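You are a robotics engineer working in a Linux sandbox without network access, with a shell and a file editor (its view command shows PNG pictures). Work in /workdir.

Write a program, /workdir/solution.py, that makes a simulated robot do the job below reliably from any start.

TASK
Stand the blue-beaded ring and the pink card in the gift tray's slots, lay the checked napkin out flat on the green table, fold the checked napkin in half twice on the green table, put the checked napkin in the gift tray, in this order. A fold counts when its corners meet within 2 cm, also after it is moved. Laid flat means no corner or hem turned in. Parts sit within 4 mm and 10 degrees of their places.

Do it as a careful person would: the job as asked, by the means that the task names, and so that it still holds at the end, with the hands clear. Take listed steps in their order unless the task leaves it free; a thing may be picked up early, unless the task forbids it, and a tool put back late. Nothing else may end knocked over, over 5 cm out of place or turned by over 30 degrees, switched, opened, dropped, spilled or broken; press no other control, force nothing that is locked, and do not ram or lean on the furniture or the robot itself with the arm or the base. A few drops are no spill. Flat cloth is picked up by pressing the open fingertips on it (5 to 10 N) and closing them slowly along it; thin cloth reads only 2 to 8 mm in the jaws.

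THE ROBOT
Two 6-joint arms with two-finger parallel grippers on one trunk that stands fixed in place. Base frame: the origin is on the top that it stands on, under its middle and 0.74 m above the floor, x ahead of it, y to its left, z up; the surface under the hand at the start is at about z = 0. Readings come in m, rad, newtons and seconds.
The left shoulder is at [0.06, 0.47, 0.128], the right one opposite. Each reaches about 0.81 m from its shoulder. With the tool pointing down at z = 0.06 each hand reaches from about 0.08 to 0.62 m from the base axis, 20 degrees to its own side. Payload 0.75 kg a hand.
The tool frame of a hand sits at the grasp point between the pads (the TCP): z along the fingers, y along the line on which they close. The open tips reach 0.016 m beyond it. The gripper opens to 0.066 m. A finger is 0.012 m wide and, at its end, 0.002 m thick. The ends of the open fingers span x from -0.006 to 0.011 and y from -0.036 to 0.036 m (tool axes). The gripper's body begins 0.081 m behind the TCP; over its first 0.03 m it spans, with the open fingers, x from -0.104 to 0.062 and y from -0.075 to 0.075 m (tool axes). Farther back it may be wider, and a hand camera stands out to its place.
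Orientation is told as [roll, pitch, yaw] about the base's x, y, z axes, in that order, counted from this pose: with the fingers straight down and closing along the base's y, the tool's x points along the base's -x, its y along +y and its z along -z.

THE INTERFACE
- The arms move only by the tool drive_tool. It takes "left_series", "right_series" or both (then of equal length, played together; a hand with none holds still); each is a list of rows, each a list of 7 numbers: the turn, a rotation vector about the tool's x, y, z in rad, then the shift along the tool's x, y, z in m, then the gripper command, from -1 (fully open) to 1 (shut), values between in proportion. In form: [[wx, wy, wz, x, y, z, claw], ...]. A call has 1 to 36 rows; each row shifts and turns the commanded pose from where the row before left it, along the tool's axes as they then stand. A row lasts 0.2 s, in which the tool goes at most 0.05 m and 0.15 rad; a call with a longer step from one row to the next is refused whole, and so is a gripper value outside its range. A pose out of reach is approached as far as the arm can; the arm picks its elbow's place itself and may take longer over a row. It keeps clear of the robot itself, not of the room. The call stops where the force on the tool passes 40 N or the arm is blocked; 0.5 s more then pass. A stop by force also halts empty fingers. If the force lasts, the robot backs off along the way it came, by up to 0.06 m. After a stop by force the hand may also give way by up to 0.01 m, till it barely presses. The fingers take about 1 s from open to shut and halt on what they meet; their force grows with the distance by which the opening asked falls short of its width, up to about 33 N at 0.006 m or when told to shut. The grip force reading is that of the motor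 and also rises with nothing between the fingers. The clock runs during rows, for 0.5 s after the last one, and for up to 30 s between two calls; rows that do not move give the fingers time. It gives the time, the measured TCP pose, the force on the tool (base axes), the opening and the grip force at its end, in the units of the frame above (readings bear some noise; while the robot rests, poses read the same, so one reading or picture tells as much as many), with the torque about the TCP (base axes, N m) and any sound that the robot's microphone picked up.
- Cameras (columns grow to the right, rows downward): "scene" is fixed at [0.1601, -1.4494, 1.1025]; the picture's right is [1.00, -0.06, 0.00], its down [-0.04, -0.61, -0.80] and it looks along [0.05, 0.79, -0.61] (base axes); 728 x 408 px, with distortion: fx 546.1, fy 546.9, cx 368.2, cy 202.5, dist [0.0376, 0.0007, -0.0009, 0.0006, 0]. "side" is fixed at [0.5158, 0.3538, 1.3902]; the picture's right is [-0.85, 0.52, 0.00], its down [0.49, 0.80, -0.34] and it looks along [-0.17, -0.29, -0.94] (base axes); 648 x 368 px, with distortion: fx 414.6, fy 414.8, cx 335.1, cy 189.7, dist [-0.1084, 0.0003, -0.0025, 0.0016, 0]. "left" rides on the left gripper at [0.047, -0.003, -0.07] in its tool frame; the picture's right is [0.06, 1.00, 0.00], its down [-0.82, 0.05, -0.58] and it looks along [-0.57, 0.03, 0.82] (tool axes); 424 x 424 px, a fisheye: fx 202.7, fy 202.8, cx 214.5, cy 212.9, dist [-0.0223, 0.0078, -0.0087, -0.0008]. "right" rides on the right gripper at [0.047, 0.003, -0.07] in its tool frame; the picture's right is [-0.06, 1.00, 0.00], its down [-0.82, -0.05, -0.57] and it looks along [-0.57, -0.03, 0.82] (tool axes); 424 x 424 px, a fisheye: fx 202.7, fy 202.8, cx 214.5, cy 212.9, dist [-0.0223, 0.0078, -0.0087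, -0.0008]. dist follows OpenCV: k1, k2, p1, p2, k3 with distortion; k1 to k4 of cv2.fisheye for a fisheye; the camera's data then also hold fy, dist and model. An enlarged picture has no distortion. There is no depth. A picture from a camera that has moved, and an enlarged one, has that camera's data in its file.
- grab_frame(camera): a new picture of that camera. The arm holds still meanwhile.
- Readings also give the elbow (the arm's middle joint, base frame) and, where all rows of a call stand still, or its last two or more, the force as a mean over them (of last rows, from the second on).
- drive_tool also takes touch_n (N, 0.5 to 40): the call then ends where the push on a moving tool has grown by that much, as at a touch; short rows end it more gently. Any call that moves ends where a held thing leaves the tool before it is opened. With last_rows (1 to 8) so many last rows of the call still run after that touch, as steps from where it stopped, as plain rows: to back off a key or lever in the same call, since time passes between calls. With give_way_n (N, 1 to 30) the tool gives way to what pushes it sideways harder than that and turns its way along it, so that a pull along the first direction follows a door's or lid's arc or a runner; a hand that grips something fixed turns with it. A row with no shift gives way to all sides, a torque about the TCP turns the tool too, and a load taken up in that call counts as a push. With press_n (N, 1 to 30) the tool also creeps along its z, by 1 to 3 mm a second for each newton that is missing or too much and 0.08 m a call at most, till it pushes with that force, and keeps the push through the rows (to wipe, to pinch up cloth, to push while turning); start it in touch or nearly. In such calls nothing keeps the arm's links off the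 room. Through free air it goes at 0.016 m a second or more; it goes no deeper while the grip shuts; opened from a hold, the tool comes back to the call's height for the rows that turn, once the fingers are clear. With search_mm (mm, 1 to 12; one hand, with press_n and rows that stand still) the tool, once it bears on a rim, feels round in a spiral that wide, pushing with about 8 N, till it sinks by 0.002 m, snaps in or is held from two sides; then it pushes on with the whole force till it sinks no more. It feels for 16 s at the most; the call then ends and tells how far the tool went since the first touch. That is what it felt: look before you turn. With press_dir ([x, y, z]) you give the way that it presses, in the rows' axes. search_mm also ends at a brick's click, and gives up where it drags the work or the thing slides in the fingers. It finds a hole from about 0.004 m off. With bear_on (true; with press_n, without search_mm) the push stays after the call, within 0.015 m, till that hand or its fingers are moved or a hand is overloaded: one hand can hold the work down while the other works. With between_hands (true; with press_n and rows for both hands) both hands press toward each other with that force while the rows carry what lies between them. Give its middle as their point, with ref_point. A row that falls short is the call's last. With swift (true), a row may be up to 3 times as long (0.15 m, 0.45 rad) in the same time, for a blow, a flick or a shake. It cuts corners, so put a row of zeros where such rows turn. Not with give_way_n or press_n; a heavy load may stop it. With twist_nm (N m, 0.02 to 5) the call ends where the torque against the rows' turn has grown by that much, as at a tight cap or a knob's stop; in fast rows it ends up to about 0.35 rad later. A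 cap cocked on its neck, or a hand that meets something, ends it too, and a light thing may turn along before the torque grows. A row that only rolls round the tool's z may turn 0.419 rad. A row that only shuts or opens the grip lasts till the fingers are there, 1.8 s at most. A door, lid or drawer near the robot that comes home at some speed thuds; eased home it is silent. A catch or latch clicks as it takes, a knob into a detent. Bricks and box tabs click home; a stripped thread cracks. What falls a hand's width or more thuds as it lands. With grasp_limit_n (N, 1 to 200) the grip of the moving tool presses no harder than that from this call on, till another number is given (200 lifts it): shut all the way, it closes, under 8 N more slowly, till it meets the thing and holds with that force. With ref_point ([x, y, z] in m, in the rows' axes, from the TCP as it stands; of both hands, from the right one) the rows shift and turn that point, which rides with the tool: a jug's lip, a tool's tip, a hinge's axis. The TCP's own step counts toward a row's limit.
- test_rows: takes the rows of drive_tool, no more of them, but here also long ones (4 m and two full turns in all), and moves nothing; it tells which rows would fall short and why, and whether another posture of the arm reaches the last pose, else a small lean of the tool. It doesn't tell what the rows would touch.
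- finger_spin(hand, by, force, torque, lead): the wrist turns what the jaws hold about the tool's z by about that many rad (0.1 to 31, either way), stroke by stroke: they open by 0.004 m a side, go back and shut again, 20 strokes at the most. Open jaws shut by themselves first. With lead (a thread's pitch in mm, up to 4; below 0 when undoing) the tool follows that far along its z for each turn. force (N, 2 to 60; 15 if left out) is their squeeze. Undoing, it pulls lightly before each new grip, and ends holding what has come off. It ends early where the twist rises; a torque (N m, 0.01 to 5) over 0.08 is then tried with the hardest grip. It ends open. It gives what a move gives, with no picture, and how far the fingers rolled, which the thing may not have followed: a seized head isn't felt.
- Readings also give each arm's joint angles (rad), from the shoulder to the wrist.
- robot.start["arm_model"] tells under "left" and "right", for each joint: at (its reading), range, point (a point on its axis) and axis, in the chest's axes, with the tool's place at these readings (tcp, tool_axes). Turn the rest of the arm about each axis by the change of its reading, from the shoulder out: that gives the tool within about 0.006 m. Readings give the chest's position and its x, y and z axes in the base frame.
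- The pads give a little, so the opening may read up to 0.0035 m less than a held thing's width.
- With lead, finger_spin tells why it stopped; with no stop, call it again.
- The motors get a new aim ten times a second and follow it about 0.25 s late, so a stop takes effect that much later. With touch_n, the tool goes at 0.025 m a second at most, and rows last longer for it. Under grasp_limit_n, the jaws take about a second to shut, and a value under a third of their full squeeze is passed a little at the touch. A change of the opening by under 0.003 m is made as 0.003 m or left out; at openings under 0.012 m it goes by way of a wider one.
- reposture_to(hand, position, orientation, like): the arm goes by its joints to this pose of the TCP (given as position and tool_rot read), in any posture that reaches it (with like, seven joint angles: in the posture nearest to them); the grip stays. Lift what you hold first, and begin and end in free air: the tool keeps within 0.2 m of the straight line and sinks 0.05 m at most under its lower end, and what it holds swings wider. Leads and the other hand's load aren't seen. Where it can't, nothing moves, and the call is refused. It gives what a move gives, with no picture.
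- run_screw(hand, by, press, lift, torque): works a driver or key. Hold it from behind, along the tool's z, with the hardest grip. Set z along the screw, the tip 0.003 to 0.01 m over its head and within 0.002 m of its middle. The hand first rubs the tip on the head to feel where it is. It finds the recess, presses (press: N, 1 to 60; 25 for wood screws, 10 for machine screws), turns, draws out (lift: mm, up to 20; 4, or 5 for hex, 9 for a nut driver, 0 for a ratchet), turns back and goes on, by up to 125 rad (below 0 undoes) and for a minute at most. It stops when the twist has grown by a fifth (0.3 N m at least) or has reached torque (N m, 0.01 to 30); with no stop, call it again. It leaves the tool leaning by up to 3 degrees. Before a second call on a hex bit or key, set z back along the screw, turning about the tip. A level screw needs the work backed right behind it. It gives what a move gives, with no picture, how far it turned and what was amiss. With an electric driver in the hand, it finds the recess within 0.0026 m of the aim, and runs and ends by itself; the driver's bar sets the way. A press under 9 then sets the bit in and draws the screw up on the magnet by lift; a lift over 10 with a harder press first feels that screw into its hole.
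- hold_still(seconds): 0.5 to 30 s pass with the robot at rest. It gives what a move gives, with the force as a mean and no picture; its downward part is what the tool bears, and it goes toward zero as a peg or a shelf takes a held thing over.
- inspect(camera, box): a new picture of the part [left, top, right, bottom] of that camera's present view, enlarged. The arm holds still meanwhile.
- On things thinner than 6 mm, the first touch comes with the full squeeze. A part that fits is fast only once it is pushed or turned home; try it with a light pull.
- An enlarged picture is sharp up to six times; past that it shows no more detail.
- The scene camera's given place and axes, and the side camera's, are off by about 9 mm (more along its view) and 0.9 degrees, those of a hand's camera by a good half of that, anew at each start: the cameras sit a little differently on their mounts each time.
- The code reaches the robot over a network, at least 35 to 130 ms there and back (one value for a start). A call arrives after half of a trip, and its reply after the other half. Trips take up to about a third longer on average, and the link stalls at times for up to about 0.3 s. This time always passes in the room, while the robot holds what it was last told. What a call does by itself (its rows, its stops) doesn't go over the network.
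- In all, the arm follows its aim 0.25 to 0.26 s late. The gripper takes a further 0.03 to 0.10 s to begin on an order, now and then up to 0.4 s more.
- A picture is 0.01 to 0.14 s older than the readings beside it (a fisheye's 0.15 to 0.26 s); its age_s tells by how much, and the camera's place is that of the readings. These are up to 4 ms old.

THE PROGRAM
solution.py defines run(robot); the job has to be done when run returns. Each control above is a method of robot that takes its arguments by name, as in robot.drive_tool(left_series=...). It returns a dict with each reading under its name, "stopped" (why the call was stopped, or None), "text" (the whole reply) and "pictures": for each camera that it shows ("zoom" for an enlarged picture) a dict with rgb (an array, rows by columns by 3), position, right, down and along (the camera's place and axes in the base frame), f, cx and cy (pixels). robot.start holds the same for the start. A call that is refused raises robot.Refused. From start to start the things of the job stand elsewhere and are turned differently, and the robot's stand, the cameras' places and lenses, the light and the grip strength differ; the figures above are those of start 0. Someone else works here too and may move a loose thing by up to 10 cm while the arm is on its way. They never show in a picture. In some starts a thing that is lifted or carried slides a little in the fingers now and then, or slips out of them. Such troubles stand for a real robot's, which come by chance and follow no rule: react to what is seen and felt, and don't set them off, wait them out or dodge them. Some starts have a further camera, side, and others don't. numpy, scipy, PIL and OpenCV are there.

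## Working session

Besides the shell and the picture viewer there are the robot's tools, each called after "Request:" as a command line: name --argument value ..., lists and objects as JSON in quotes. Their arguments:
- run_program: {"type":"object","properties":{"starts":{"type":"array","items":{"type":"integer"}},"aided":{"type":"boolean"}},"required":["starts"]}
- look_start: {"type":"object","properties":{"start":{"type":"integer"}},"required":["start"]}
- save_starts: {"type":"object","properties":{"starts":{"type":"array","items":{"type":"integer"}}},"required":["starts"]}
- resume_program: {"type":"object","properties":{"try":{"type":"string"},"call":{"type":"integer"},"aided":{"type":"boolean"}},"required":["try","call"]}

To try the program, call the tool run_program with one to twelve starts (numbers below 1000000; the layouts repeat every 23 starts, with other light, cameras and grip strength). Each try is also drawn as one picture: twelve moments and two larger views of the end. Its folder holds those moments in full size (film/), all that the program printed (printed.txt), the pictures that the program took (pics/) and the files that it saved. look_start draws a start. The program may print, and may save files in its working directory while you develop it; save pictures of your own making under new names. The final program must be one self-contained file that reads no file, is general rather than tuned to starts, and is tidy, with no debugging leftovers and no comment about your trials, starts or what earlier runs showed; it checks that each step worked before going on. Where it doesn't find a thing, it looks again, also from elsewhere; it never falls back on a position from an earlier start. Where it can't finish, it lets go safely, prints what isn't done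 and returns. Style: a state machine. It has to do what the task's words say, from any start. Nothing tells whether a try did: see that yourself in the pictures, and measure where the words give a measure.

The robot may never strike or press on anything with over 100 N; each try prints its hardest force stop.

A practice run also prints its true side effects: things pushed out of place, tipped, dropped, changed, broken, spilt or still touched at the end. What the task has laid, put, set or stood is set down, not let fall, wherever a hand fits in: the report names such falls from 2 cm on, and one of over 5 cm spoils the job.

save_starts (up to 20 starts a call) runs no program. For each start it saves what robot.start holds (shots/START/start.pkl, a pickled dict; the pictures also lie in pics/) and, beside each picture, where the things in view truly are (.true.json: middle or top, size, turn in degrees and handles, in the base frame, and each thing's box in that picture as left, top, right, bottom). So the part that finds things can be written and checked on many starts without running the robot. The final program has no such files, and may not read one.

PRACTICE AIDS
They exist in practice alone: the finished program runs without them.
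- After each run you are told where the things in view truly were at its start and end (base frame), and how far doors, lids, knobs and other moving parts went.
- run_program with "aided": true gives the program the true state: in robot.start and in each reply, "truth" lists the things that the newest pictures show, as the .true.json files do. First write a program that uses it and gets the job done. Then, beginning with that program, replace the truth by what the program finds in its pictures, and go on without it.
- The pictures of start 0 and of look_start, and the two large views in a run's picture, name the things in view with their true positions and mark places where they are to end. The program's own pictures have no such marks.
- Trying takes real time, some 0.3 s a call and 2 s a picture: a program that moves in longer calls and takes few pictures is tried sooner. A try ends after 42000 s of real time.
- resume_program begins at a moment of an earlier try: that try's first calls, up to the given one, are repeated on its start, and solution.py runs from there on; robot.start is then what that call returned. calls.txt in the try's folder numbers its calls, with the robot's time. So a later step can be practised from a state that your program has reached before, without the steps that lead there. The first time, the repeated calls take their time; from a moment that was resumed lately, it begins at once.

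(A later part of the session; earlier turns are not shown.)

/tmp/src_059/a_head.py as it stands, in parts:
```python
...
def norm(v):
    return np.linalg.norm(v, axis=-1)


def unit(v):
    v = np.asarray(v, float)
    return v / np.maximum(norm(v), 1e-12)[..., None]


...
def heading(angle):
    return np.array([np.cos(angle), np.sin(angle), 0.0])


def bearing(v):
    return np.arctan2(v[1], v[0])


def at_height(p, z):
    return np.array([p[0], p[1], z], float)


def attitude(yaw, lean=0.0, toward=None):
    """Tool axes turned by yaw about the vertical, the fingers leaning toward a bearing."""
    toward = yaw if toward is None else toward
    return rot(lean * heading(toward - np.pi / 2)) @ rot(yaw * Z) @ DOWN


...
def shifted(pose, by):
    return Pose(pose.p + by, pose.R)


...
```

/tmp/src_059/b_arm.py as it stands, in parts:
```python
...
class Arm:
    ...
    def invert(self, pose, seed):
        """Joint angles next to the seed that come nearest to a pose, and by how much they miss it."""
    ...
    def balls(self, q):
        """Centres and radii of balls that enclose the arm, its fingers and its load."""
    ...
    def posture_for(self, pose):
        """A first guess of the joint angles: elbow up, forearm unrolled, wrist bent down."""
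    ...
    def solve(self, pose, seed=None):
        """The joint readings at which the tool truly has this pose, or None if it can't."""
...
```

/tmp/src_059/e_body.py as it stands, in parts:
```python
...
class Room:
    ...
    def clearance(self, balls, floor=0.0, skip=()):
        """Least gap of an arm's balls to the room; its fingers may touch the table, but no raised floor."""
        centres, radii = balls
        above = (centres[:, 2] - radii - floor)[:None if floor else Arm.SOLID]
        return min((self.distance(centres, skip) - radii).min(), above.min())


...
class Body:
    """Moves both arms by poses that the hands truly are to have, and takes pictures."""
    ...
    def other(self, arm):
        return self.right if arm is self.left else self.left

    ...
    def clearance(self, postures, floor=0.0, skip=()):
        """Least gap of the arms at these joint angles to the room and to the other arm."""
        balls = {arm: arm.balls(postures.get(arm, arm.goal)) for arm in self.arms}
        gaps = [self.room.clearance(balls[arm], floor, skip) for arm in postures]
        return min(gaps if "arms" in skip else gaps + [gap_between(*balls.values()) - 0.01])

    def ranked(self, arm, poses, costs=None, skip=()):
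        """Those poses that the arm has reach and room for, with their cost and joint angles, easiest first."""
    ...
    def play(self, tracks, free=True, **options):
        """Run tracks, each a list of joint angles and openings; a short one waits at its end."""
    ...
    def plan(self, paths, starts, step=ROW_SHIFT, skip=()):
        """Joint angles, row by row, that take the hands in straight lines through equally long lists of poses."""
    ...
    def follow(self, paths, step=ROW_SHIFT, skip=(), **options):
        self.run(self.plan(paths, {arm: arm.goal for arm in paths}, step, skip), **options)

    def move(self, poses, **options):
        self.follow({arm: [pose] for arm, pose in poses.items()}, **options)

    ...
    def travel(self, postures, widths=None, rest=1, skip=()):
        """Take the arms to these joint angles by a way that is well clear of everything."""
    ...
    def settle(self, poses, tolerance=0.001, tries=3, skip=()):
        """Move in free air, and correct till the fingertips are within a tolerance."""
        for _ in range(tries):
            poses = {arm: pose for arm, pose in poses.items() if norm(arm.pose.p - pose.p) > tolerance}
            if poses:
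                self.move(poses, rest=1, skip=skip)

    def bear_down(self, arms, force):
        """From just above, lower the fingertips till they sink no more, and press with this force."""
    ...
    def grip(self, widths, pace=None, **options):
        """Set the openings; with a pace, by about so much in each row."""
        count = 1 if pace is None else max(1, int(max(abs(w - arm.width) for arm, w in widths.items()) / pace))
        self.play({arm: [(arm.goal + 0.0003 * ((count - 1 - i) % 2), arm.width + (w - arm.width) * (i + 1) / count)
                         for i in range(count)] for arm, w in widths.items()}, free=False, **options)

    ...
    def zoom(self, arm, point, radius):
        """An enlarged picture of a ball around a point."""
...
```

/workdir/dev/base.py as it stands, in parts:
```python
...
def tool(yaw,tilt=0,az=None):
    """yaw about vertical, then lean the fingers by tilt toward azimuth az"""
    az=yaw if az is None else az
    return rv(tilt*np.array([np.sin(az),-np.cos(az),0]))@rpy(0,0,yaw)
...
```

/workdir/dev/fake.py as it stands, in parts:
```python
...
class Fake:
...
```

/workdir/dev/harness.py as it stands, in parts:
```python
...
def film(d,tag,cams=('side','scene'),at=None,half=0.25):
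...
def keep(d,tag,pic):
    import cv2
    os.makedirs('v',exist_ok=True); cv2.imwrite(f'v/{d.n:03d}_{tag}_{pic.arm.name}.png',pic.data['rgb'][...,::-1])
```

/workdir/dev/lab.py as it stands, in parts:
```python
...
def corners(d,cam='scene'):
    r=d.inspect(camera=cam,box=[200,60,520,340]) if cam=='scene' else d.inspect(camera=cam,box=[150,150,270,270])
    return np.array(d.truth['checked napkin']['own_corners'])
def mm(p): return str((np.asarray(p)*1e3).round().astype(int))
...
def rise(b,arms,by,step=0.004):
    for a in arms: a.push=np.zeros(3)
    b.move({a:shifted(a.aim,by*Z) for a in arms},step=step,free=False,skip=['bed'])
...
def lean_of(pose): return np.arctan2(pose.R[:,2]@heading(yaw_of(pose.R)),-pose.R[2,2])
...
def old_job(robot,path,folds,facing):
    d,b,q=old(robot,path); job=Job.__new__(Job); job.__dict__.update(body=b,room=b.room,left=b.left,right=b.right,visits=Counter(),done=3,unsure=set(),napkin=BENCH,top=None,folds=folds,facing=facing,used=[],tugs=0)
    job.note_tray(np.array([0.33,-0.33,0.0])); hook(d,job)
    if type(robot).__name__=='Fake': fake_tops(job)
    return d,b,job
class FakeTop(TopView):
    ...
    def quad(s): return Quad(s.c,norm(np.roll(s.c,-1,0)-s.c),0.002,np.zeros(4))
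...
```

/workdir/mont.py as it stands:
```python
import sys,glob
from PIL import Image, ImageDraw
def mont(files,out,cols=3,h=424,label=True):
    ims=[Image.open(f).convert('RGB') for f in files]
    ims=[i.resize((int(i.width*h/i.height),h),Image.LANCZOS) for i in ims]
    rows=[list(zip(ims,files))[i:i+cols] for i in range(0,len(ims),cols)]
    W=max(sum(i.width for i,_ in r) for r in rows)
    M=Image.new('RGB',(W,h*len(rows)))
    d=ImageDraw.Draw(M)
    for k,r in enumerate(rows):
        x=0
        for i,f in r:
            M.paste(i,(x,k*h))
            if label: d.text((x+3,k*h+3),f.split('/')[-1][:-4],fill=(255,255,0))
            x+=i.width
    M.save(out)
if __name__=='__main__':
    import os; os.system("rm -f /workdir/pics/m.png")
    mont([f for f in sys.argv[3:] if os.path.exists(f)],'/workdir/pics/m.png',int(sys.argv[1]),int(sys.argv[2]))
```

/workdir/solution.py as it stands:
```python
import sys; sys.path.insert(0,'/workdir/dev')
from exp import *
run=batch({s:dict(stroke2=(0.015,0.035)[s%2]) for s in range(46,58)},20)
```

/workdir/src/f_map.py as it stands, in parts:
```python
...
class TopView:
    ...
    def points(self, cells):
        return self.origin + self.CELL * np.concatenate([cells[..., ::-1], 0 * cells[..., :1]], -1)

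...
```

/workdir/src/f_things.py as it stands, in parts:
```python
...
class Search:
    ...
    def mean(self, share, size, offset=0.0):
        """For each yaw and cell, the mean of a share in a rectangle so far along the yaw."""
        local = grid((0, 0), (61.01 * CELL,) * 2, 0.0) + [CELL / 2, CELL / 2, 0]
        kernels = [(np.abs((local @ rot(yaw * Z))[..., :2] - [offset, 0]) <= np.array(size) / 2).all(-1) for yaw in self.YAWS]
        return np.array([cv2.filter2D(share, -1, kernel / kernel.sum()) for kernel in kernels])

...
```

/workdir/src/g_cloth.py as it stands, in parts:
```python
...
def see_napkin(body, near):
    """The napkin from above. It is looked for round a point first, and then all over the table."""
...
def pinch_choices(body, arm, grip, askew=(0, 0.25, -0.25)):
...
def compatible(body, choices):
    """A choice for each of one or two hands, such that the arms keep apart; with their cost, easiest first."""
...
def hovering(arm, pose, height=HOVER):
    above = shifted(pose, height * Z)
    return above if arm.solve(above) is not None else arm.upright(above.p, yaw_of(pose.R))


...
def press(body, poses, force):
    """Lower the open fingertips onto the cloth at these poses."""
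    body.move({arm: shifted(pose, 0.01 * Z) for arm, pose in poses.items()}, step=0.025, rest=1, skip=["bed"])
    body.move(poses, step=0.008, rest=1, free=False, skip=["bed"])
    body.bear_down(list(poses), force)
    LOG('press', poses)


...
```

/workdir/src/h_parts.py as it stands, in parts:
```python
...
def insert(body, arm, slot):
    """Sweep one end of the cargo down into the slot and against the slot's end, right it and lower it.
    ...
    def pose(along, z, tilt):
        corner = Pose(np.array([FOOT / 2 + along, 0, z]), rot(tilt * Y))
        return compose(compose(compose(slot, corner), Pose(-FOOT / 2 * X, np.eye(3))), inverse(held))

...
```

View /workdir/pics/m.png

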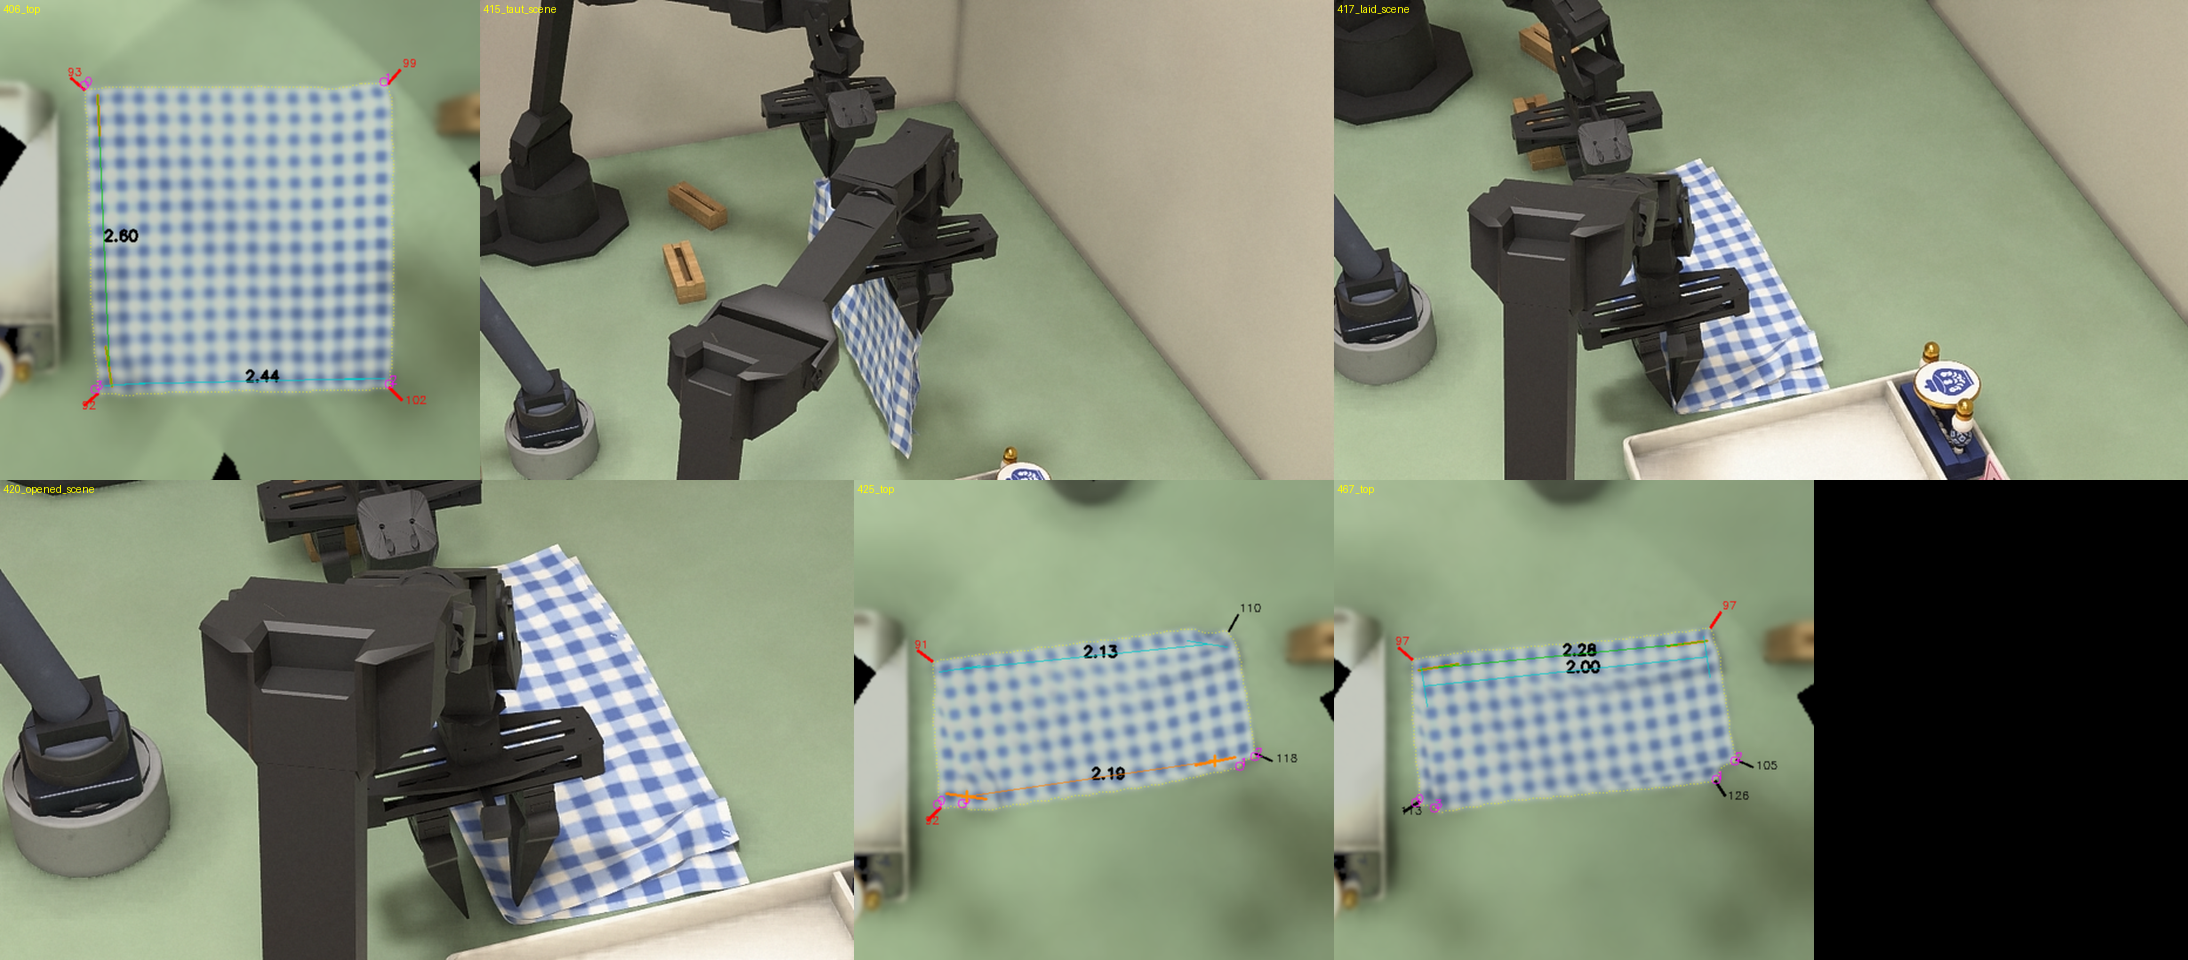

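```bash
cd /workdir && cat dev/drylab.py dev/fake.py && cat runs/061_start6/solution.py && grep -E "NAP" runs/061_start6/out.txt | head -3 && sed -n 284,308p src/f_things.py && cat dev/aided.py | head -60
```

```text
import sys,os; sys.path[:0]=['/workdir','/workdir/dev','/workdir/src']
os.environ['RUN']=sys.argv[1]; os.makedirs('/tmp/dry',exist_ok=True); os.chdir('/tmp/dry')
from fake import *
import solution
r=Fake(int(sys.argv[2]) if sys.argv[2:] else 6); r.start['truth']=[]; solution.run(r); print('robot time',r.t)
"""a kinematic stand-in for the robot: checks that plans run"""
import sys,pickle,json,glob
sys.path[:0]=['/workdir/src','/workdir/dev']
from e_body import *
class Fake:
    class Refused(Exception): pass
    def __init__(s,k):
        s.start=pickle.load(open(f'/workdir/shots/{k}/start.pkl','rb')); s.t=0
        T={}
        for f in glob.glob(f'/workdir/shots/{k}/**/*.true.json',recursive=True):
            j=json.load(open(f)); j=j if isinstance(j,list) else j.get('things',j)
            for t in j: T[t['name']+('_top' if 'top' in t else '')]=t
        s.start['truth']=list(T.values())
        s.arms={n:Arm(s.start,n) for n in('left','right')}; s.q={n:a.q for n,a in s.arms.items()}; s.cmd={n:a.reading for n,a in s.arms.items()}; s.w={n:OPEN for n in s.arms}
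        s.body=None
    def reply(s,**k):
        r=dict(stopped=None,text='',t=s.t,pictures={},**k)
        for n,a in s.arms.items():
            q=s.q[n]
            if s.body: q=getattr(s.body,n).goal
            p,R=a.chain(q)[0]
            r[n+'_position']=list(p-R@TIP); r[n+'_tool_rot']=list(Rotation.from_matrix(R@DOWN).as_euler('xyz')); r[n+'_joint angles']=list(np.insert(q,2,0)); r[n+'_grip_width']=max(s.w[n],0.003); r[n+'_force']=[0,0,0]
        return r
    def drive_tool(s,**k):
        for n,a in s.arms.items():
            for r in k.get(n+'_series',[]):
                r=np.array(r); assert norm(r[:3])<=0.15 and norm(r[3:6])<=0.05 and abs(r[6])<=1,r
                s.w[n]=(1-r[6])/2*OPEN
        s.t+=0.6+0.2*max(len(v) for n,v in k.items() if n.endswith('series'))
        return s.reply()
    def reposture_to(s,**k): return s.reply()
    def hold_still(s,seconds): s.t+=seconds; return s.reply()
    def grab_frame(s,camera):
        r=s.reply(); r['pictures'][camera]=s.start['pictures'][camera]; return r
    def inspect(s,camera,box):
        r=s.reply(); r['pictures']['zoom']=s.start['pictures'][camera]; return r
import sys; sys.path.insert(0,'/workdir/dev')
from lab import *
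@guarded
def run(robot):
    d,b,job=old_job(robot,'/workdir/runs/012_start6/fold0.pkl',0,X)
    gated(d,job,3,gate=False); job.visits['flatten']=1
    i_job.STATES['flatten']=State(3,'inspect_napkin'); Job.finish=lambda s:None
    for s in('first_fold','turn_out_corner'): i_job.STATES[s]=State(0,None)
    i_job.folds_of=lambda q: None
    hems=TopView.hems
    def far(s):
        H=hems(s); side=1 if s.area<0.07 else -1
        return [h for h in H if h.lengthwise and -side*h.inward[0]>0.7]
    TopView.hems=far
    job.run('inspect_napkin'); report(d)
 127 NAP area 0.0594 dev 3 sides [346 171 346 172] folds (1, 1) | open 0.50 top 16 pairs 7 8 [ 393 -173    3] [ 386 -174    1] [390 161   4] [390 168   1] cuts [3 1 6 7]
 155 NAP area 0.1186 dev 5 sides [344 343 341 348] folds (0, 0) | open 0.99 top 12 cuts [5 2 6 6]
 180 NAP area 0.1117 dev 5 sides [342 346 347 303] folds (None, None) | open 0.94 top 27 cuts [ 1 10  5  4]

# In the tray's frame: its parts, and its slotted blocks, each with its x toward the other.
TRAY_PARTS = {"bed": Box(-0.025 * X, 0.0, (0.24, 0.24), 0.005),
              "slots": Box(0.1225 * X, 0.0, (0.055, 0.25), 0.031),
              "near rim": Box(-0.1475 * X, 0.0, (0.005, 0.25), 0.031),
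              "left rim": Box(0.1225 * Y, 0.0, (0.3, 0.005), 0.031),
              "right rim": Box(-0.1225 * Y, 0.0, (0.3, 0.005), 0.031)}
SLOTTED = {"ring": Box(0.1223 * X + 0.06 * Y, -np.pi / 2, (0.099, 0.037), 0.0305),
           "card": Box(0.1223 * X - 0.06 * Y, np.pi / 2, (0.099, 0.031), 0.0305)}


def slot_edges(name):
    def tint(picture):
        red, green, blue = np.moveaxis(picture.rgb, -1, 0)
        return 3 * (blue - red) if name == "ring" else red - 1.2 * green

    def inside(picture):
        return is_navy(picture) if name == "ring" else (picture.red > 0.5) & (picture.blue > 0.25)

    return box_edges(SLOTTED[name], lambda picture: -tint(picture), inside, lambda picture: picture.light > 0, False)


def in_tray(tray, box):
    """A box that is told in the tray's frame, in the base frame."""
    return box._replace(centre=at_height(tray, 0) + rot(tray[2] * Z) @ box.centre, yaw=box.yaw + tray[2])
from harness import *
from e_body import *
def room_from_truth(b,d):
    for k in ('blue-beaded ring','pink card','ring block','card stand','gift tray'):
        t=d.truth.get(k)
        if t: b.room.boxes[k]=Box(np.array(t['centre']),np.radians(t['yaw']),t['size'][:2],t['foot_top_z'][1])
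def boot(robot):
    d=begin(robot); b=d.body=Body(d)
    fake=type(robot).__name__=='Fake'
    if fake: robot.body=b; sys.stdout=sys.__stdout__
    for a in b.arms: b.synchronise(a)
    pics=survey(b)
    if fake:
        t=d.truth['green table_top']['top']; table=np.array([0,0.745,t[1]+0.62,0.08,0.62-t[1]]); tray=np.r_[d.truth['gift tray']['centre'][:2],0]; m=0
    else:
        tray=guess_tray(pics); table,tray,m=calibrate(b.arms,pics,tray)
    for a in b.arms: b.greens[a]=np.median([p.green for p in pics if p.arm is a],0)
    b.room.table=table; room_from_truth(b,d)
    print(table,tray,m)
    return d,b,pics,tray
def nap(d,tag=''):
    t=d.truth['checked napkin']; print(tag,'t',d.t,'call',d.n,'real',round(time.time()-d.t0),t.get('own_corners'),t.get('lies_open'),t.get('top_z'))
    return np.array(t['own_corners']),np.array(t['centre'])
from g_cloth import *
def draw(tv,truth=None,marks=(),crop=0.27):
    im=np.clip(tv.rgb*[140,160,125],0,255).astype(np.uint8)[...,::-1]; im=cv2.resize(im,None,fx=2,fy=2)
    u=lambda p: tuple(int(round(v)) for v in tv.cells(p)*2+0.5)
    if tv.area:
        o=tv.outline
        for p in o[::2]: cv2.circle(im,u(p),0,(0,255,255),-1)
        for c in tv.corners():
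            col=(0,0,255) if c.true>0.45 else (0,0,0); cv2.line(im,u(c.p),u(c.p+0.02*c.outward),col,2)
            cv2.putText(im,str(int(np.degrees(c.angle))),u(c.p+0.025*c.outward),0,0.4,col,1)
        for k,h in enumerate(tv.hems()[:3]):
            col=[(0,128,255),(0,200,0),(200,200,0)][k]
            for g in h.grips: cv2.line(im,u(g.p-BITE/2*heading(g.across)),u(g.p+BITE/2*heading(g.across)),col,2 if k==0 else 1)
            cv2.putText(im,'%.2f'%h.merit,u((h.grips[0].p+h.grips[1].p)/2),0,0.55,(0,0,0),2); cv2.line(im,u(h.grips[0].p),u(h.grips[1].p),col,1)
        mid=u((o.min(0)+o.max(0))/2)
    else: mid=(im.shape[1]//2,im.shape[0]//2)
    for i,p in enumerate([] if truth is None else truth): cv2.circle(im,u(p),5,(255,0,255),1); cv2.putText(im,str(i),u(p),0,0.45,(255,0,255),1)
    for p in marks: cv2.drawMarker(im,u(p),(0,140,255),0,12,2)
    h=int(crop*1000); return cv2.getRectSubPix(im,(2*h,2*h),mid)[::-1,::-1].copy() if 0 else cv2.getRectSubPix(im,(2*h,2*h),mid)

def logged(d,b,tag,pics,marks=(),**k):
    tv=TopView(pics,b.room,**k); C,c=nap(d,tag) if 'own_corners' in d.truth['checked napkin'] else (None,None)
    os.makedirs('v',exist_ok=True); cv2.imwrite(f'v/{d.n:03d}_{tag}_top.png',draw(tv,C,marks))
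    b.robot=None; pickle.dump((b,[(p.arm.name,p.data,p.q,p.width) for p in pics],C),open(f'v/{d.n:03d}_{tag}.pkl','wb')); b.robot=d
    return tv
def load_view(f):
    b,P,C=pickle.load(open(f,'rb')); pics=[]
    for name,data,q,w in P:
        a=getattr(b,name); a.q=q; a.gap=w; pics.append(Picture(a,data,b.greens[a]))
    return b,pics,C
def guarded(go):
    def run(robot):
        try: go(robot)
        except Exception:
            import traceback; e=sys.exc_info(); print('FAIL',repr(e[1])[:200],'<'.join(f'{f.name}:{f.lineno}' for f in traceback.extract_tb(e[2])[:0:-1]))
    return run
def startno():
```

```bash
cd /workdir && cat > dev/clasp.py <<'E'
"""dev: tunnel and flat clasp"""
from lab import *
def tunnels(d,b,specs,force=5):
    """specs: arm -> (corner, along, inward, outer, bite, left, inset, tilt)"""
    ch={a:pinch_choices(b,a,Grip(c+(o+w/2)*u+ins*v,bearing(u)),[0])[:14] for a,(c,u,v,o,w,w1,ins,tilt) in specs.items()}
    ch=compatible(b,ch)[0][1]
    poses={a:Pose(c.pose.p+0.002*Z,rot(specs[a][7]*np.cross(Z,-specs[a][1]))@c.pose.R) for a,c in ch.items()}
    b.travel({a:a.solve(hovering(a,poses[a],0.05)) if a in poses else a.parked for a in b.arms},widths={a:specs[a][4] for a in poses})
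    press(b,poses,force)
    n=3; tr={}
    for a in poses:
        w0,w1=specs[a][4:6]; u=specs[a][1]; W=np.linspace(w0,w1,n+1)[1:]; W=np.r_[W,W[-1]]
        tr[a]=list(zip(b.plan({a:[shifted(a.aim,u*(w0-w)/2) for w in W]},{a:a.goal})[a],W))
    b.play(tr,free=False)
    print('tunnel',[(mm(a.pose.p),a.gap,round(lean_of(a.pose),2)) for a in poses],*map(mm,corners(d)))
    for a in poses: a.push=np.zeros(3)
    b.follow({a:[shifted(a.aim,0.006*Z),shifted(a.aim,0.045*Z)] for a in poses},step=0.015,skip=['bed'])
    return {a:c+(o+w-w1/2)*u for a,(c,u,v,o,w,w1,ins,tilt) in specs.items()}
def shovel_pose(b,a,mouth,inward,depth,roll,width,z=0.003):
    n=inward*np.cos(roll)+Z*np.sin(roll); w=a.width; a.width=width
    ch=b.ranked(a,[Pose(at_height(mouth+depth*inward,z)+n*width/2,attitude(bearing(inward)+s*np.pi/2,roll,bearing(inward))) for s in(1,-1)],skip=['bed']); a.width=w
    return ch[0].pose,n
def enter(d,b,mouths,inwards,depth,roll,width=OPEN,look=True):
    P={a:shovel_pose(b,a,m,inwards[a],depth,roll,width)[0] for a,m in mouths.items()}
    out={a:shifted(P[a],-(depth+0.012)*inwards[a]) for a in P}
    b.travel({a:a.solve(shifted(out[a],0.04*Z)) if a in P else a.parked for a in b.arms},widths=dict.fromkeys(P,width))
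    b.move(out,step=0.012,rest=1); b.settle(out,0.0012,2)
    for a in P if look else (): keep(d,'mouth',b.zoom(a,at_height(mouths[a],0.01),0.045))
    b.move(P,step=0.005,rest=1,free=False)
    print('in',[mm(a.pose.p-P[a].p) for a in P],*map(mm,corners(d)))
    for a in P if look else (): keep(d,'in',b.zoom(a,at_height(mouths[a],0.01),0.045))
    return P
E
cat > solution.py <<'E'
import sys; sys.path.insert(0,'/workdir/dev')
from clasp import *
@guarded
def run(robot):
    d,b,job=old_job(robot,'/workdir/runs/012_start6/fold0.pkl',1,X)
    L,R=b.arms
    top=i_job.see_napkin(b,np.array([0.305,0,0])); C=top.quad().corners
    near=lambda p:C[np.argmin(norm(C-p))]
    cl,cr,sl,sr=near([0.4,0.17,0]),near([0.4,-0.17,0]),near([0.2,0.17,0]),near([0.2,-0.17,0])
    print(*map(mm,(cl,cr,sl,sr)),'|',*map(mm,corners(d)))
    inw={L:unit(cr-cl),R:unit(cl-cr)}
    m=tunnels(d,b,{L:(cl,unit(sl-cl),inw[L],0.008,0.062,0.042,0.014,0.0),R:(cr,unit(sr-cr),inw[R],-0.005,0.05,0.03,0.014,0.07)})
    film(d,'tunnel',('scene',),at_height(cr,0.01),0.08)
    enter(d,b,m,inw,0.012,0.95)
    b.grip({L:0.0,R:0.0},pace=0.01)
    print('shut',L.gap,R.gap,*map(mm,corners(d)))
    for a in b.arms: keep(d,'shut',b.zoom(a,a.pose.p,0.045))
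    rise(b,b.arms,0.06,0.015)
    print('up',L.gap,R.gap,mm(L.pose.p),mm(R.pose.p),*map(mm,corners(d)))
    for a in b.arms: keep(d,'up',b.zoom(a,a.pose.p,0.05))
    film(d,'up',('scene',),at_height(cr,0.05),0.1)
E
python dev/drylab.py 63 2>&1 | tail
```

```text
[390 170   2] [ 390 -170    2] [220 170   2] [ 220 -170    2] | [390 161   4] [390 168   1] [ 386 -174    1] [ 393 -173    3]
tunnel [('[341 156   7]', np.float64(0.042), np.float64(0.0)), ('[ 360 -156    7]', np.float64(0.03), np.float64(-0.15))] [390 161   4] [390 168   1] [ 386 -174    1] [ 393 -173    3]
FAIL IndexError('list index out of range') shovel_pose:22<enter:24<run:14
robot time 8.600000000000001
```

```bash
cd /workdir && cat > /tmp/t_sh.py <<'E'
import sys; sys.path[:0]=['/workdir/src','/workdir/dev']
from fake import *
from g_cloth import *
r=Fake(6); b=Body(r); b.room.table=np.array([0,0.745,0.63,0.085,0.62])
def test(a,mouth,inward,roll,w=OPEN):
    n=inward*np.cos(roll)+Z*np.sin(roll); a.width=w; out=[]
    for s in(1,-1):
        P=Pose(at_height(mouth,0.003)+n*w/2,attitude(bearing(inward)+s*np.pi/2,roll,bearing(inward)))
        q=a.solve(P); 
        if q is None:
            qq,m=a.invert(P,a.posture_for(P)); out.append('none %s %.3f'%(qq.round(2),m))
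        else: out.append('%s room %.3f'%(q.round(2),b.room.clearance(a.balls(q))))
    return out
for roll in(0.7,0.8,0.95,1.05):
    print(roll,test(b.left,np.array([0.34,0.16,0]),-Y,roll)); print('   ',test(b.left,np.array([0.14,0.13,0]),X,roll));print('   ',test(b.left,np.array([0.14,0.05,0]),X,roll))
E
python /tmp/t_sh.py
```

```text
0.7 ['[ 0.6   0.26  2.1   1.09  0.64 -0.26] room 0.051', '[0.62 0.24 2.13 1.1  0.63 2.87] room 0.051']
    ['[ 1.67  0.24  2.13 -0.84  1.04 -2.5 ] room 0.042', '[ 1.67  0.26  2.1  -0.83  1.05  0.63] room 0.018']
    ['[ 1.65  0.44  1.8  -0.79  1.12 -2.63] room -0.030', '[ 1.65  0.46  1.76 -0.79  1.14  0.5 ] room -0.030']
0.8 ['[ 0.56  0.27  2.15  1.29  0.69 -0.48] room 0.041', '[0.57 0.25 2.18 1.31 0.67 2.65] room 0.041']
    ['[ 1.72  0.28  2.13 -0.91  1.11 -2.4 ] room 0.035', '[ 1.72  0.3   2.1  -0.91  1.12  0.73] room 0.009']
    ['[ 1.69  0.47  1.79 -0.88  1.18 -2.54] room -0.030', '[ 1.69  0.49  1.76 -0.87  1.19  0.59] room -0.030']
0.95 ['[ 0.5   0.3   2.21  1.53  0.8  -0.76] room 0.025', '[0.51 0.29 2.23 1.55 0.79 2.37] room 0.025']
    ['[ 1.79  0.35  2.12 -1.01  1.22 -2.28] room 0.025', '[ 1.79  0.36  2.09 -1.    1.23  0.85] room -0.004']
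    ['[ 1.75  0.53  1.79 -0.99  1.28 -2.43] room -0.034', '[ 1.75  0.54  1.75 -0.98  1.29  0.7 ] room -0.034']
1.05 ['[ 0.46  0.33  2.24  1.64  0.9  -0.9 ] room 0.014', '[0.47 0.32 2.26 1.66 0.89 2.22] room 0.014']
    ['[ 1.83  0.4   2.11 -1.06  1.3  -2.2 ] room 0.014', '[ 1.83  0.41  2.08 -1.05  1.3   0.92] room -0.013']
    ['[ 1.78  0.57  1.78 -1.05  1.35 -2.37] room -0.044', '[ 1.78  0.59  1.74 -1.05  1.36  0.76] room -0.044']
```

```bash
cd /workdir && cat > solution.py <<'E'
import sys; sys.path.insert(0,'/workdir/dev')
from clasp import *
@guarded
def run(robot):
    d,b,job=old_job(robot,'/workdir/runs/012_start6/fold0.pkl',1,X)
    L,R=b.arms
    top=i_job.see_napkin(b,np.array([0.305,0,0])); C=top.quad().corners
    near=lambda p:C[np.argmin(norm(C-p))]
    cl,cr,sl,sr=near([0.4,0.17,0]),near([0.4,-0.17,0]),near([0.2,0.17,0]),near([0.2,-0.17,0])
    print(*map(mm,(cl,cr,sl,sr)),'|',*map(mm,corners(d)))
    inw={L:unit(cr-cl)}
    for spec in ((cl,unit(sl-cl),inw[L],0.008,0.062,0.042,0.018,0.0),(sl,unit(cl-sl),inw[L],-0.006,0.052,0.03,0.016,0.07)):
        m=tunnels(d,b,{L:spec})
        P=enter(d,b,m,inw,0.014,0.95)
        b.grip({L:0.0},pace=0.011)
        print('shut',L.gap,*map(mm,corners(d)))
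        keep(d,'shut',b.zoom(L,L.pose.p,0.045))
        rise(b,[L],0.05,0.015)
        print('up',L.gap,mm(L.pose.p),*map(mm,corners(d)))
        keep(d,'up',b.zoom(L,L.pose.p,0.05))
        rise(b,[L],-0.05,0.015); b.grip({L:0.03},pace=0.01); b.move({L:shifted(L.aim,0.04*Y)},step=0.01)
        print('free',*map(mm,corners(d)))
        b.move({L:shifted(L.aim,0.04*Z)},step=0.02)
E
python dev/drylab.py 63 2>&1 | tail -4
```

```text
free [390 161   4] [390 168   1] [ 386 -174    1] [ 393 -173    3]
tunnel [('[251 154   7]', np.float64(0.03), np.float64(-0.15))] [390 161   4] [390 168   1] [ 386 -174    1] [ 393 -173    3]
FAIL IndexError('list index out of range') shovel_pose:22<enter:24<run:14
robot time 38.800000000000004
```

Request:
resume_program --try "012_start6" --call 124 --aided true

```text
start 6: the program ran to its end; ended at 243 s after 39 calls; force stops 0; side effects: none; picture: runs/063_start6/film.png
truly, at the start (base frame, m): blue-beaded ring middle [0.127, 0.292, 0.038], turned 159.0 degrees; pink card middle [0.236, 0.428, 0.038], turned -68.0 degrees; checked napkin middle [0.408, 0.293, 0.024], its own corners [[0.302, 0.297, 0.009], [0.389, 0.221, 0.001], [0.391, 0.221, 0.019], [0.433, 0.418, 0.003]], 19% lying open; green table top [0.33, 0.005, 0.0], turned -90.0 degrees; gift tray top [0.305, -0.33, 0.005], turned -90.0 degrees; card stand middle [0.237, 0.429, 0.013], turned -68.0 degrees; ring block middle [0.21, 0.275, 0.015], turned -90.0 degrees; gift tray middle [0.33, -0.33, 0.016], turned -90.0 degrees
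truly, at the end (base frame, m): blue-beaded ring middle [0.127, 0.292, 0.038], turned 159.0 degrees; pink card middle [0.236, 0.428, 0.038], turned -68.0 degrees; checked napkin middle [0.314, 0.002, 0.002], its own corners [[0.396, 0.164, 0.003], [0.397, 0.168, 0.001], [0.387, -0.171, 0.001], [0.393, -0.171, 0.005]], 51% lying open; green table top [0.33, 0.005, 0.0], turned -90.0 degrees; gift tray top [0.305, -0.33, 0.005], turned -90.0 degrees; ring block middle [0.21, 0.275, 0.015], turned -90.0 degrees; gift tray middle [0.33, -0.33, 0.016], turned -90.0 degrees; card stand middle [0.237, 0.429, 0.013], turned -68.0 degrees; fretwork pane middle [0.142, -0.7, 0.053], turned 0.0 degrees; fretwork pane middle [0.142, -0.75, 0.053], turned 0.0 degrees
```

```bash
cd /workdir; cat runs/063_start6/out.txt; python mont.py 4 424 runs/063_start6/v/*left.png
```

```text
[391 171   2] [ 396 -174    2] [220 176   2] [ 226 -169    2] | [390 161   4] [390 168   1] [ 386 -174    1] [ 393 -173    3]
tunnel [('[342 154   4]', 0.0422, np.float64(-0.14))] [369 164   2] [369 170   1] [ 386 -174    1] [ 393 -173    3]
in ['[4 3 2]'] [388 163   4] [388 168   2] [ 386 -174    1] [ 393 -173    4]
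shut 0.0019 [386 156  23] [382 162  25] [ 386 -174    1] [ 393 -173    4]
up 0.0019 [340 139  76] [384 154  71] [382 159  70] [ 387 -171    1] [ 393 -171    5]
free [392 165   2] [390 171   1] [ 387 -171    1] [ 393 -171    5]
tunnel [('[245 161   4]', 0.0299, np.float64(-0.16))] [394 165   4] [395 169   1] [ 387 -171    1] [ 393 -171    5]
FAIL IndexError('list index out of range') shovel_pose:22<enter:24<run:14
```

View /workdir/pics/m.png

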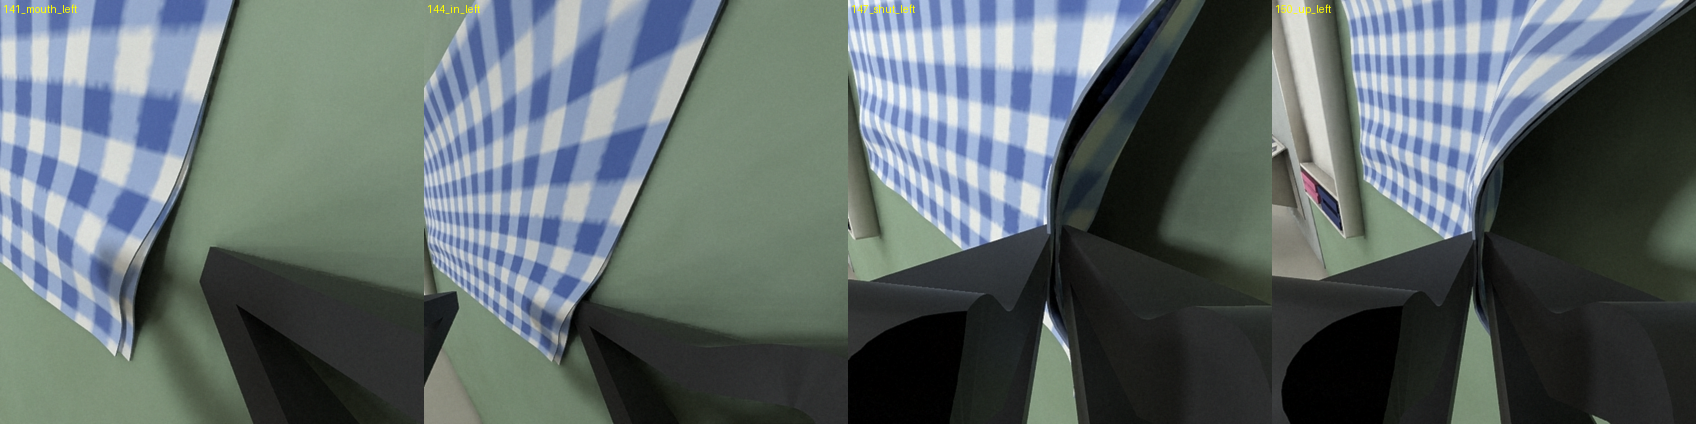

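```bash
cd /workdir && cat >> dev/clasp.py <<'E'
def direct(d,b,a,mouth,inward,roll,force,depth=0.016,width=OPEN,twist=0.0,tag='dir',step=0.005,lift=0.03):
    P,n=shovel_pose(b,a,mouth,inward,-0.012,roll,width,0.004)
    if twist:
        low=P.p-n*width/2; T=rot(twist*inward); P=Pose(low+T@(P.p-low)+0.006*abs(twist)*Z,T@P.R)
    b.travel({a:a.solve(shifted(P,0.03*Z)),b.other(a):b.other(a).parked},widths={a:width})
    b.move({a:P},step=0.012,rest=1); b.bear_down([a],force); z=(a.pose.p-n*width/2)[2]
    b.move({a:shifted(a.aim,(depth+0.012)*inward)},step=step,rest=1,free=False)
    s='%s roll %.2f F %d twist %.2f low z %.1f at %s'%(tag,roll,force,twist,z*1e3,mm(a.pose.p-n*width/2))
    keep(d,tag+'in',b.zoom(a,at_height(mouth+0.01*inward,0.005),0.035)); C=corners(d)
    a.push=np.zeros(3); b.grip({a:0.0},pace=0.013)
    C2=corners(d); print(s,*map(mm,C[:2]),'| shut',a.gap,*map(mm,C2[:2]))
    keep(d,tag+'shut',b.zoom(a,a.pose.p,0.04))
    b.grip({a:0.05},pace=0.015); b.move({a:shifted(a.aim,-0.04*inward+0.005*Z)},step=0.012)
E
cat > solution.py <<'E'
import sys; sys.path.insert(0,'/workdir/dev')
from clasp import *
@guarded
def run(robot):
    d,b,job=old_job(robot,'/workdir/runs/012_start6/fold0.pkl',1,X)
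    L,R=b.arms
    for x,roll,F,tw in((0.372,0.95,4,0),(0.372,0.95,12,0),(0.372,0.7,8,0),(0.372,0.95,8,0.25)):
        C=corners(d); y=C[:2,1].max()+0.002
        direct(d,b,L,np.array([C[:2,0].mean()-0.02,y,0]),-Y,roll,F,twist=tw)
    print(*map(mm,corners(d)))
E
python dev/drylab.py 64 2>&1 | tail -4
```

```text
dir roll 0.70 F 8 twist 0.00 low z 4.0 at [370 154   4] [390 161   4] [390 168   1] | shut 0.003 [390 161   4] [390 168   1]
dir roll 0.95 F 8 twist 0.25 low z 4.7 at [363 154   5] [390 161   4] [390 168   1] | shut 0.003 [390 161   4] [390 168   1]
[390 161   4] [390 168   1] [ 386 -174    1] [ 393 -173    3]
robot time 41.4
```

Request:
resume_program --try "012_start6" --call 124 --aided true

```text
start 6: the program ran to its end; ended at 215 s after 20 calls; force stops 1, the hardest at 49 N; side effects: none; picture: runs/064_start6/film.png
truly, at the start (base frame, m): blue-beaded ring middle [0.127, 0.292, 0.038], turned 159.0 degrees; pink card middle [0.236, 0.428, 0.038], turned -68.0 degrees; checked napkin middle [0.408, 0.293, 0.024], its own corners [[0.302, 0.297, 0.009], [0.389, 0.221, 0.001], [0.391, 0.221, 0.019], [0.433, 0.418, 0.003]], 19% lying open; green table top [0.33, 0.005, 0.0], turned -90.0 degrees; gift tray top [0.305, -0.33, 0.005], turned -90.0 degrees; card stand middle [0.237, 0.429, 0.013], turned -68.0 degrees; ring block middle [0.21, 0.275, 0.015], turned -90.0 degrees; gift tray middle [0.33, -0.33, 0.016], turned -90.0 degrees
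truly, at the end (base frame, m): blue-beaded ring middle [0.127, 0.292, 0.038], turned 159.0 degrees; pink card middle [0.236, 0.428, 0.038], turned -68.0 degrees; checked napkin middle [0.312, -0.002, 0.003], its own corners [[0.388, 0.156, 0.021], [0.38, 0.147, 0.015], [0.386, -0.174, 0.001], [0.393, -0.173, 0.003]], 50% lying open; green table top [0.33, 0.005, 0.0], turned -90.0 degrees; gift tray top [0.305, -0.33, 0.005], turned -90.0 degrees; ring block middle [0.21, 0.275, 0.015], turned -90.0 degrees; gift tray middle [0.33, -0.33, 0.016], turned -90.0 degrees; card stand middle [0.237, 0.429, 0.013], turned -68.0 degrees; fretwork pane middle [0.142, -0.7, 0.053], turned 0.0 degrees; fretwork pane middle [0.142, -0.75, 0.053], turned 0.0 degrees
```

```bash
cd /workdir; cat runs/064_start6/out.txt; python mont.py 4 380 runs/064_start6/v/*left.png
```

```text
dir roll 0.95 F 4 twist 0.00 low z 4.3 at [377 159   4] [391 158   4] [390 160   1] | shut 0.0014 [382 145  33] [381 135  24]
   !! 143 ['stopped in row 4 (left hand): the force on the tool passed its limit at 49 N (the readings are from after the stop); the commanded pose is now the measured one']
FAIL Stopped('stopped in row 4 (left hand): the force on the tool passed its limit at 49 N (the readings are from after the stop); the commanded pose is now the measured one') play:110<run:129<follow:133<move:136<direct:39<run:9
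```

View /workdir/pics/m.png

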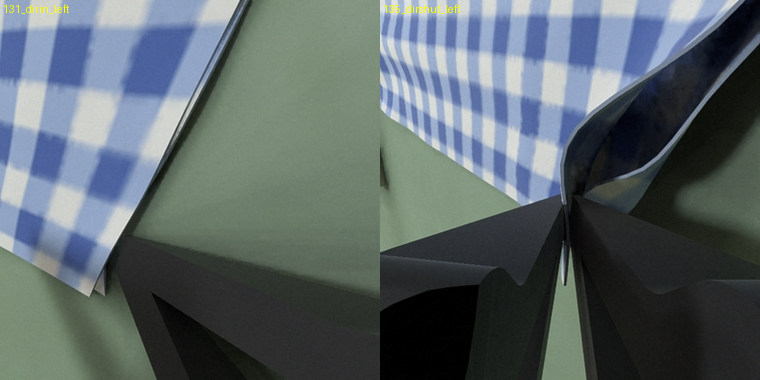

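```bash
cd /workdir && cat > /tmp/t_pt.py <<'E'
import sys; sys.path[:0]=['/workdir/src','/workdir/dev']
from fake import *
from g_cloth import *
r=Fake(6); b=Body(r); b.room.table=np.array([0,0.745,0.63,0.085,0.62])
print(norm(np.diff([b.left.shoulder,b.left.points[2],b.left.points[4],b.left.tool.p],axis=0)))
def axes(u,roll,skew,s): return rot(-roll*np.cross(Z,u))@rot(-skew*u)@attitude(bearing(u)+s*np.pi/2)
a=b.left
for cx,cy,yaw in((0.345,0.0,0),(0.33,0.02,0),(0.33,0.05,0),(0.31,0.05,0),(0.33,0.05,0.25),(0.33,0.08,0.4),(0.33,0.05,-0.2)):
    u=heading(yaw); c=np.array([cx,cy,0])
    for s in(1,-1):
        row=[]
        for skew in(0,0.2,0.35,0.5,0.65):
            ent=None
            for roll in(0.95,0.85,0.75,0.65):
                a.width=OPEN; R=axes(u,roll,skew,s); n=u*np.cos(roll)+Z*np.sin(roll)
                if all(b.ranked(a,[Pose(c+(-0.17+dd)*u+0.007*Z+n*OPEN/2,R)]) for dd in(-0.015,0.014)): ent=roll; break
            end=None
            for roll in np.arange(-0.8,0.5,0.1):
                a.width=0.04
                if b.ranked(a,[Pose(c+0.145*u+0.018*Z,axes(u,roll,skew,s))]): end=round(roll,1); break
            row.append(f'{skew}:{ent}/{end}')
        print(cx,cy,yaw,s,*row)
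E
python /tmp/t_pt.py
```

```text
[0.30590435 0.29999103 0.21574524]
0.345 0.0 0 1 0:None/0.3 0.2:None/0.1 0.35:None/-0.0 0.5:None/-0.2 0.65:0.75/-0.3
0.345 0.0 0 -1 0:None/0.4 0.2:None/0.1 0.35:None/-0.0 0.5:None/-0.2 0.65:0.75/-0.3
0.33 0.02 0 1 0:None/0.2 0.2:None/-0.0 0.35:None/-0.2 0.5:None/-0.4 0.65:0.95/-0.5
0.33 0.02 0 -1 0:None/0.2 0.2:None/-0.0 0.35:None/-0.2 0.5:None/-0.3 0.65:0.75/-0.5
0.33 0.05 0 1 0:None/-0.0 0.2:None/-0.2 0.35:0.95/-0.3 0.5:0.95/-0.5 0.65:0.95/-0.6
0.33 0.05 0 -1 0:None/-0.0 0.2:None/-0.1 0.35:0.75/-0.3 0.5:0.75/-0.5 0.65:0.85/-0.6
0.31 0.05 0 1 0:None/-0.1 0.2:None/-0.3 0.35:0.75/-0.4 0.5:0.75/-0.6 0.65:0.85/-0.8
0.31 0.05 0 -1 0:None/-0.0 0.2:None/-0.3 0.35:0.65/-0.4 0.5:0.65/-0.6 0.65:0.85/-0.7
0.33 0.05 0.25 1 0:None/-0.2 0.2:None/-0.5 0.35:None/-0.8 0.5:None/-0.8 0.65:None/-0.8
0.33 0.05 0.25 -1 0:None/-0.2 0.2:None/-0.5 0.35:None/-0.7 0.5:None/-0.8 0.65:None/-0.8
0.33 0.08 0.4 1 0:None/-0.7 0.2:None/-0.8 0.35:None/-0.8 0.5:None/-0.8 0.65:None/-0.8
0.33 0.08 0.4 -1 0:None/-0.6 0.2:None/-0.8 0.35:None/-0.8 0.5:None/-0.8 0.65:None/-0.8
0.33 0.05 -0.2 1 0:0.95/0.1 0.2:0.95/-0.0 0.35:0.95/-0.1 0.5:0.95/-0.2 0.65:0.95/-0.3
0.33 0.05 -0.2 -1 0:0.65/0.2 0.2:0.75/-0.0 0.35:0.85/-0.1 0.5:0.95/-0.2 0.65:0.95/-0.3
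```

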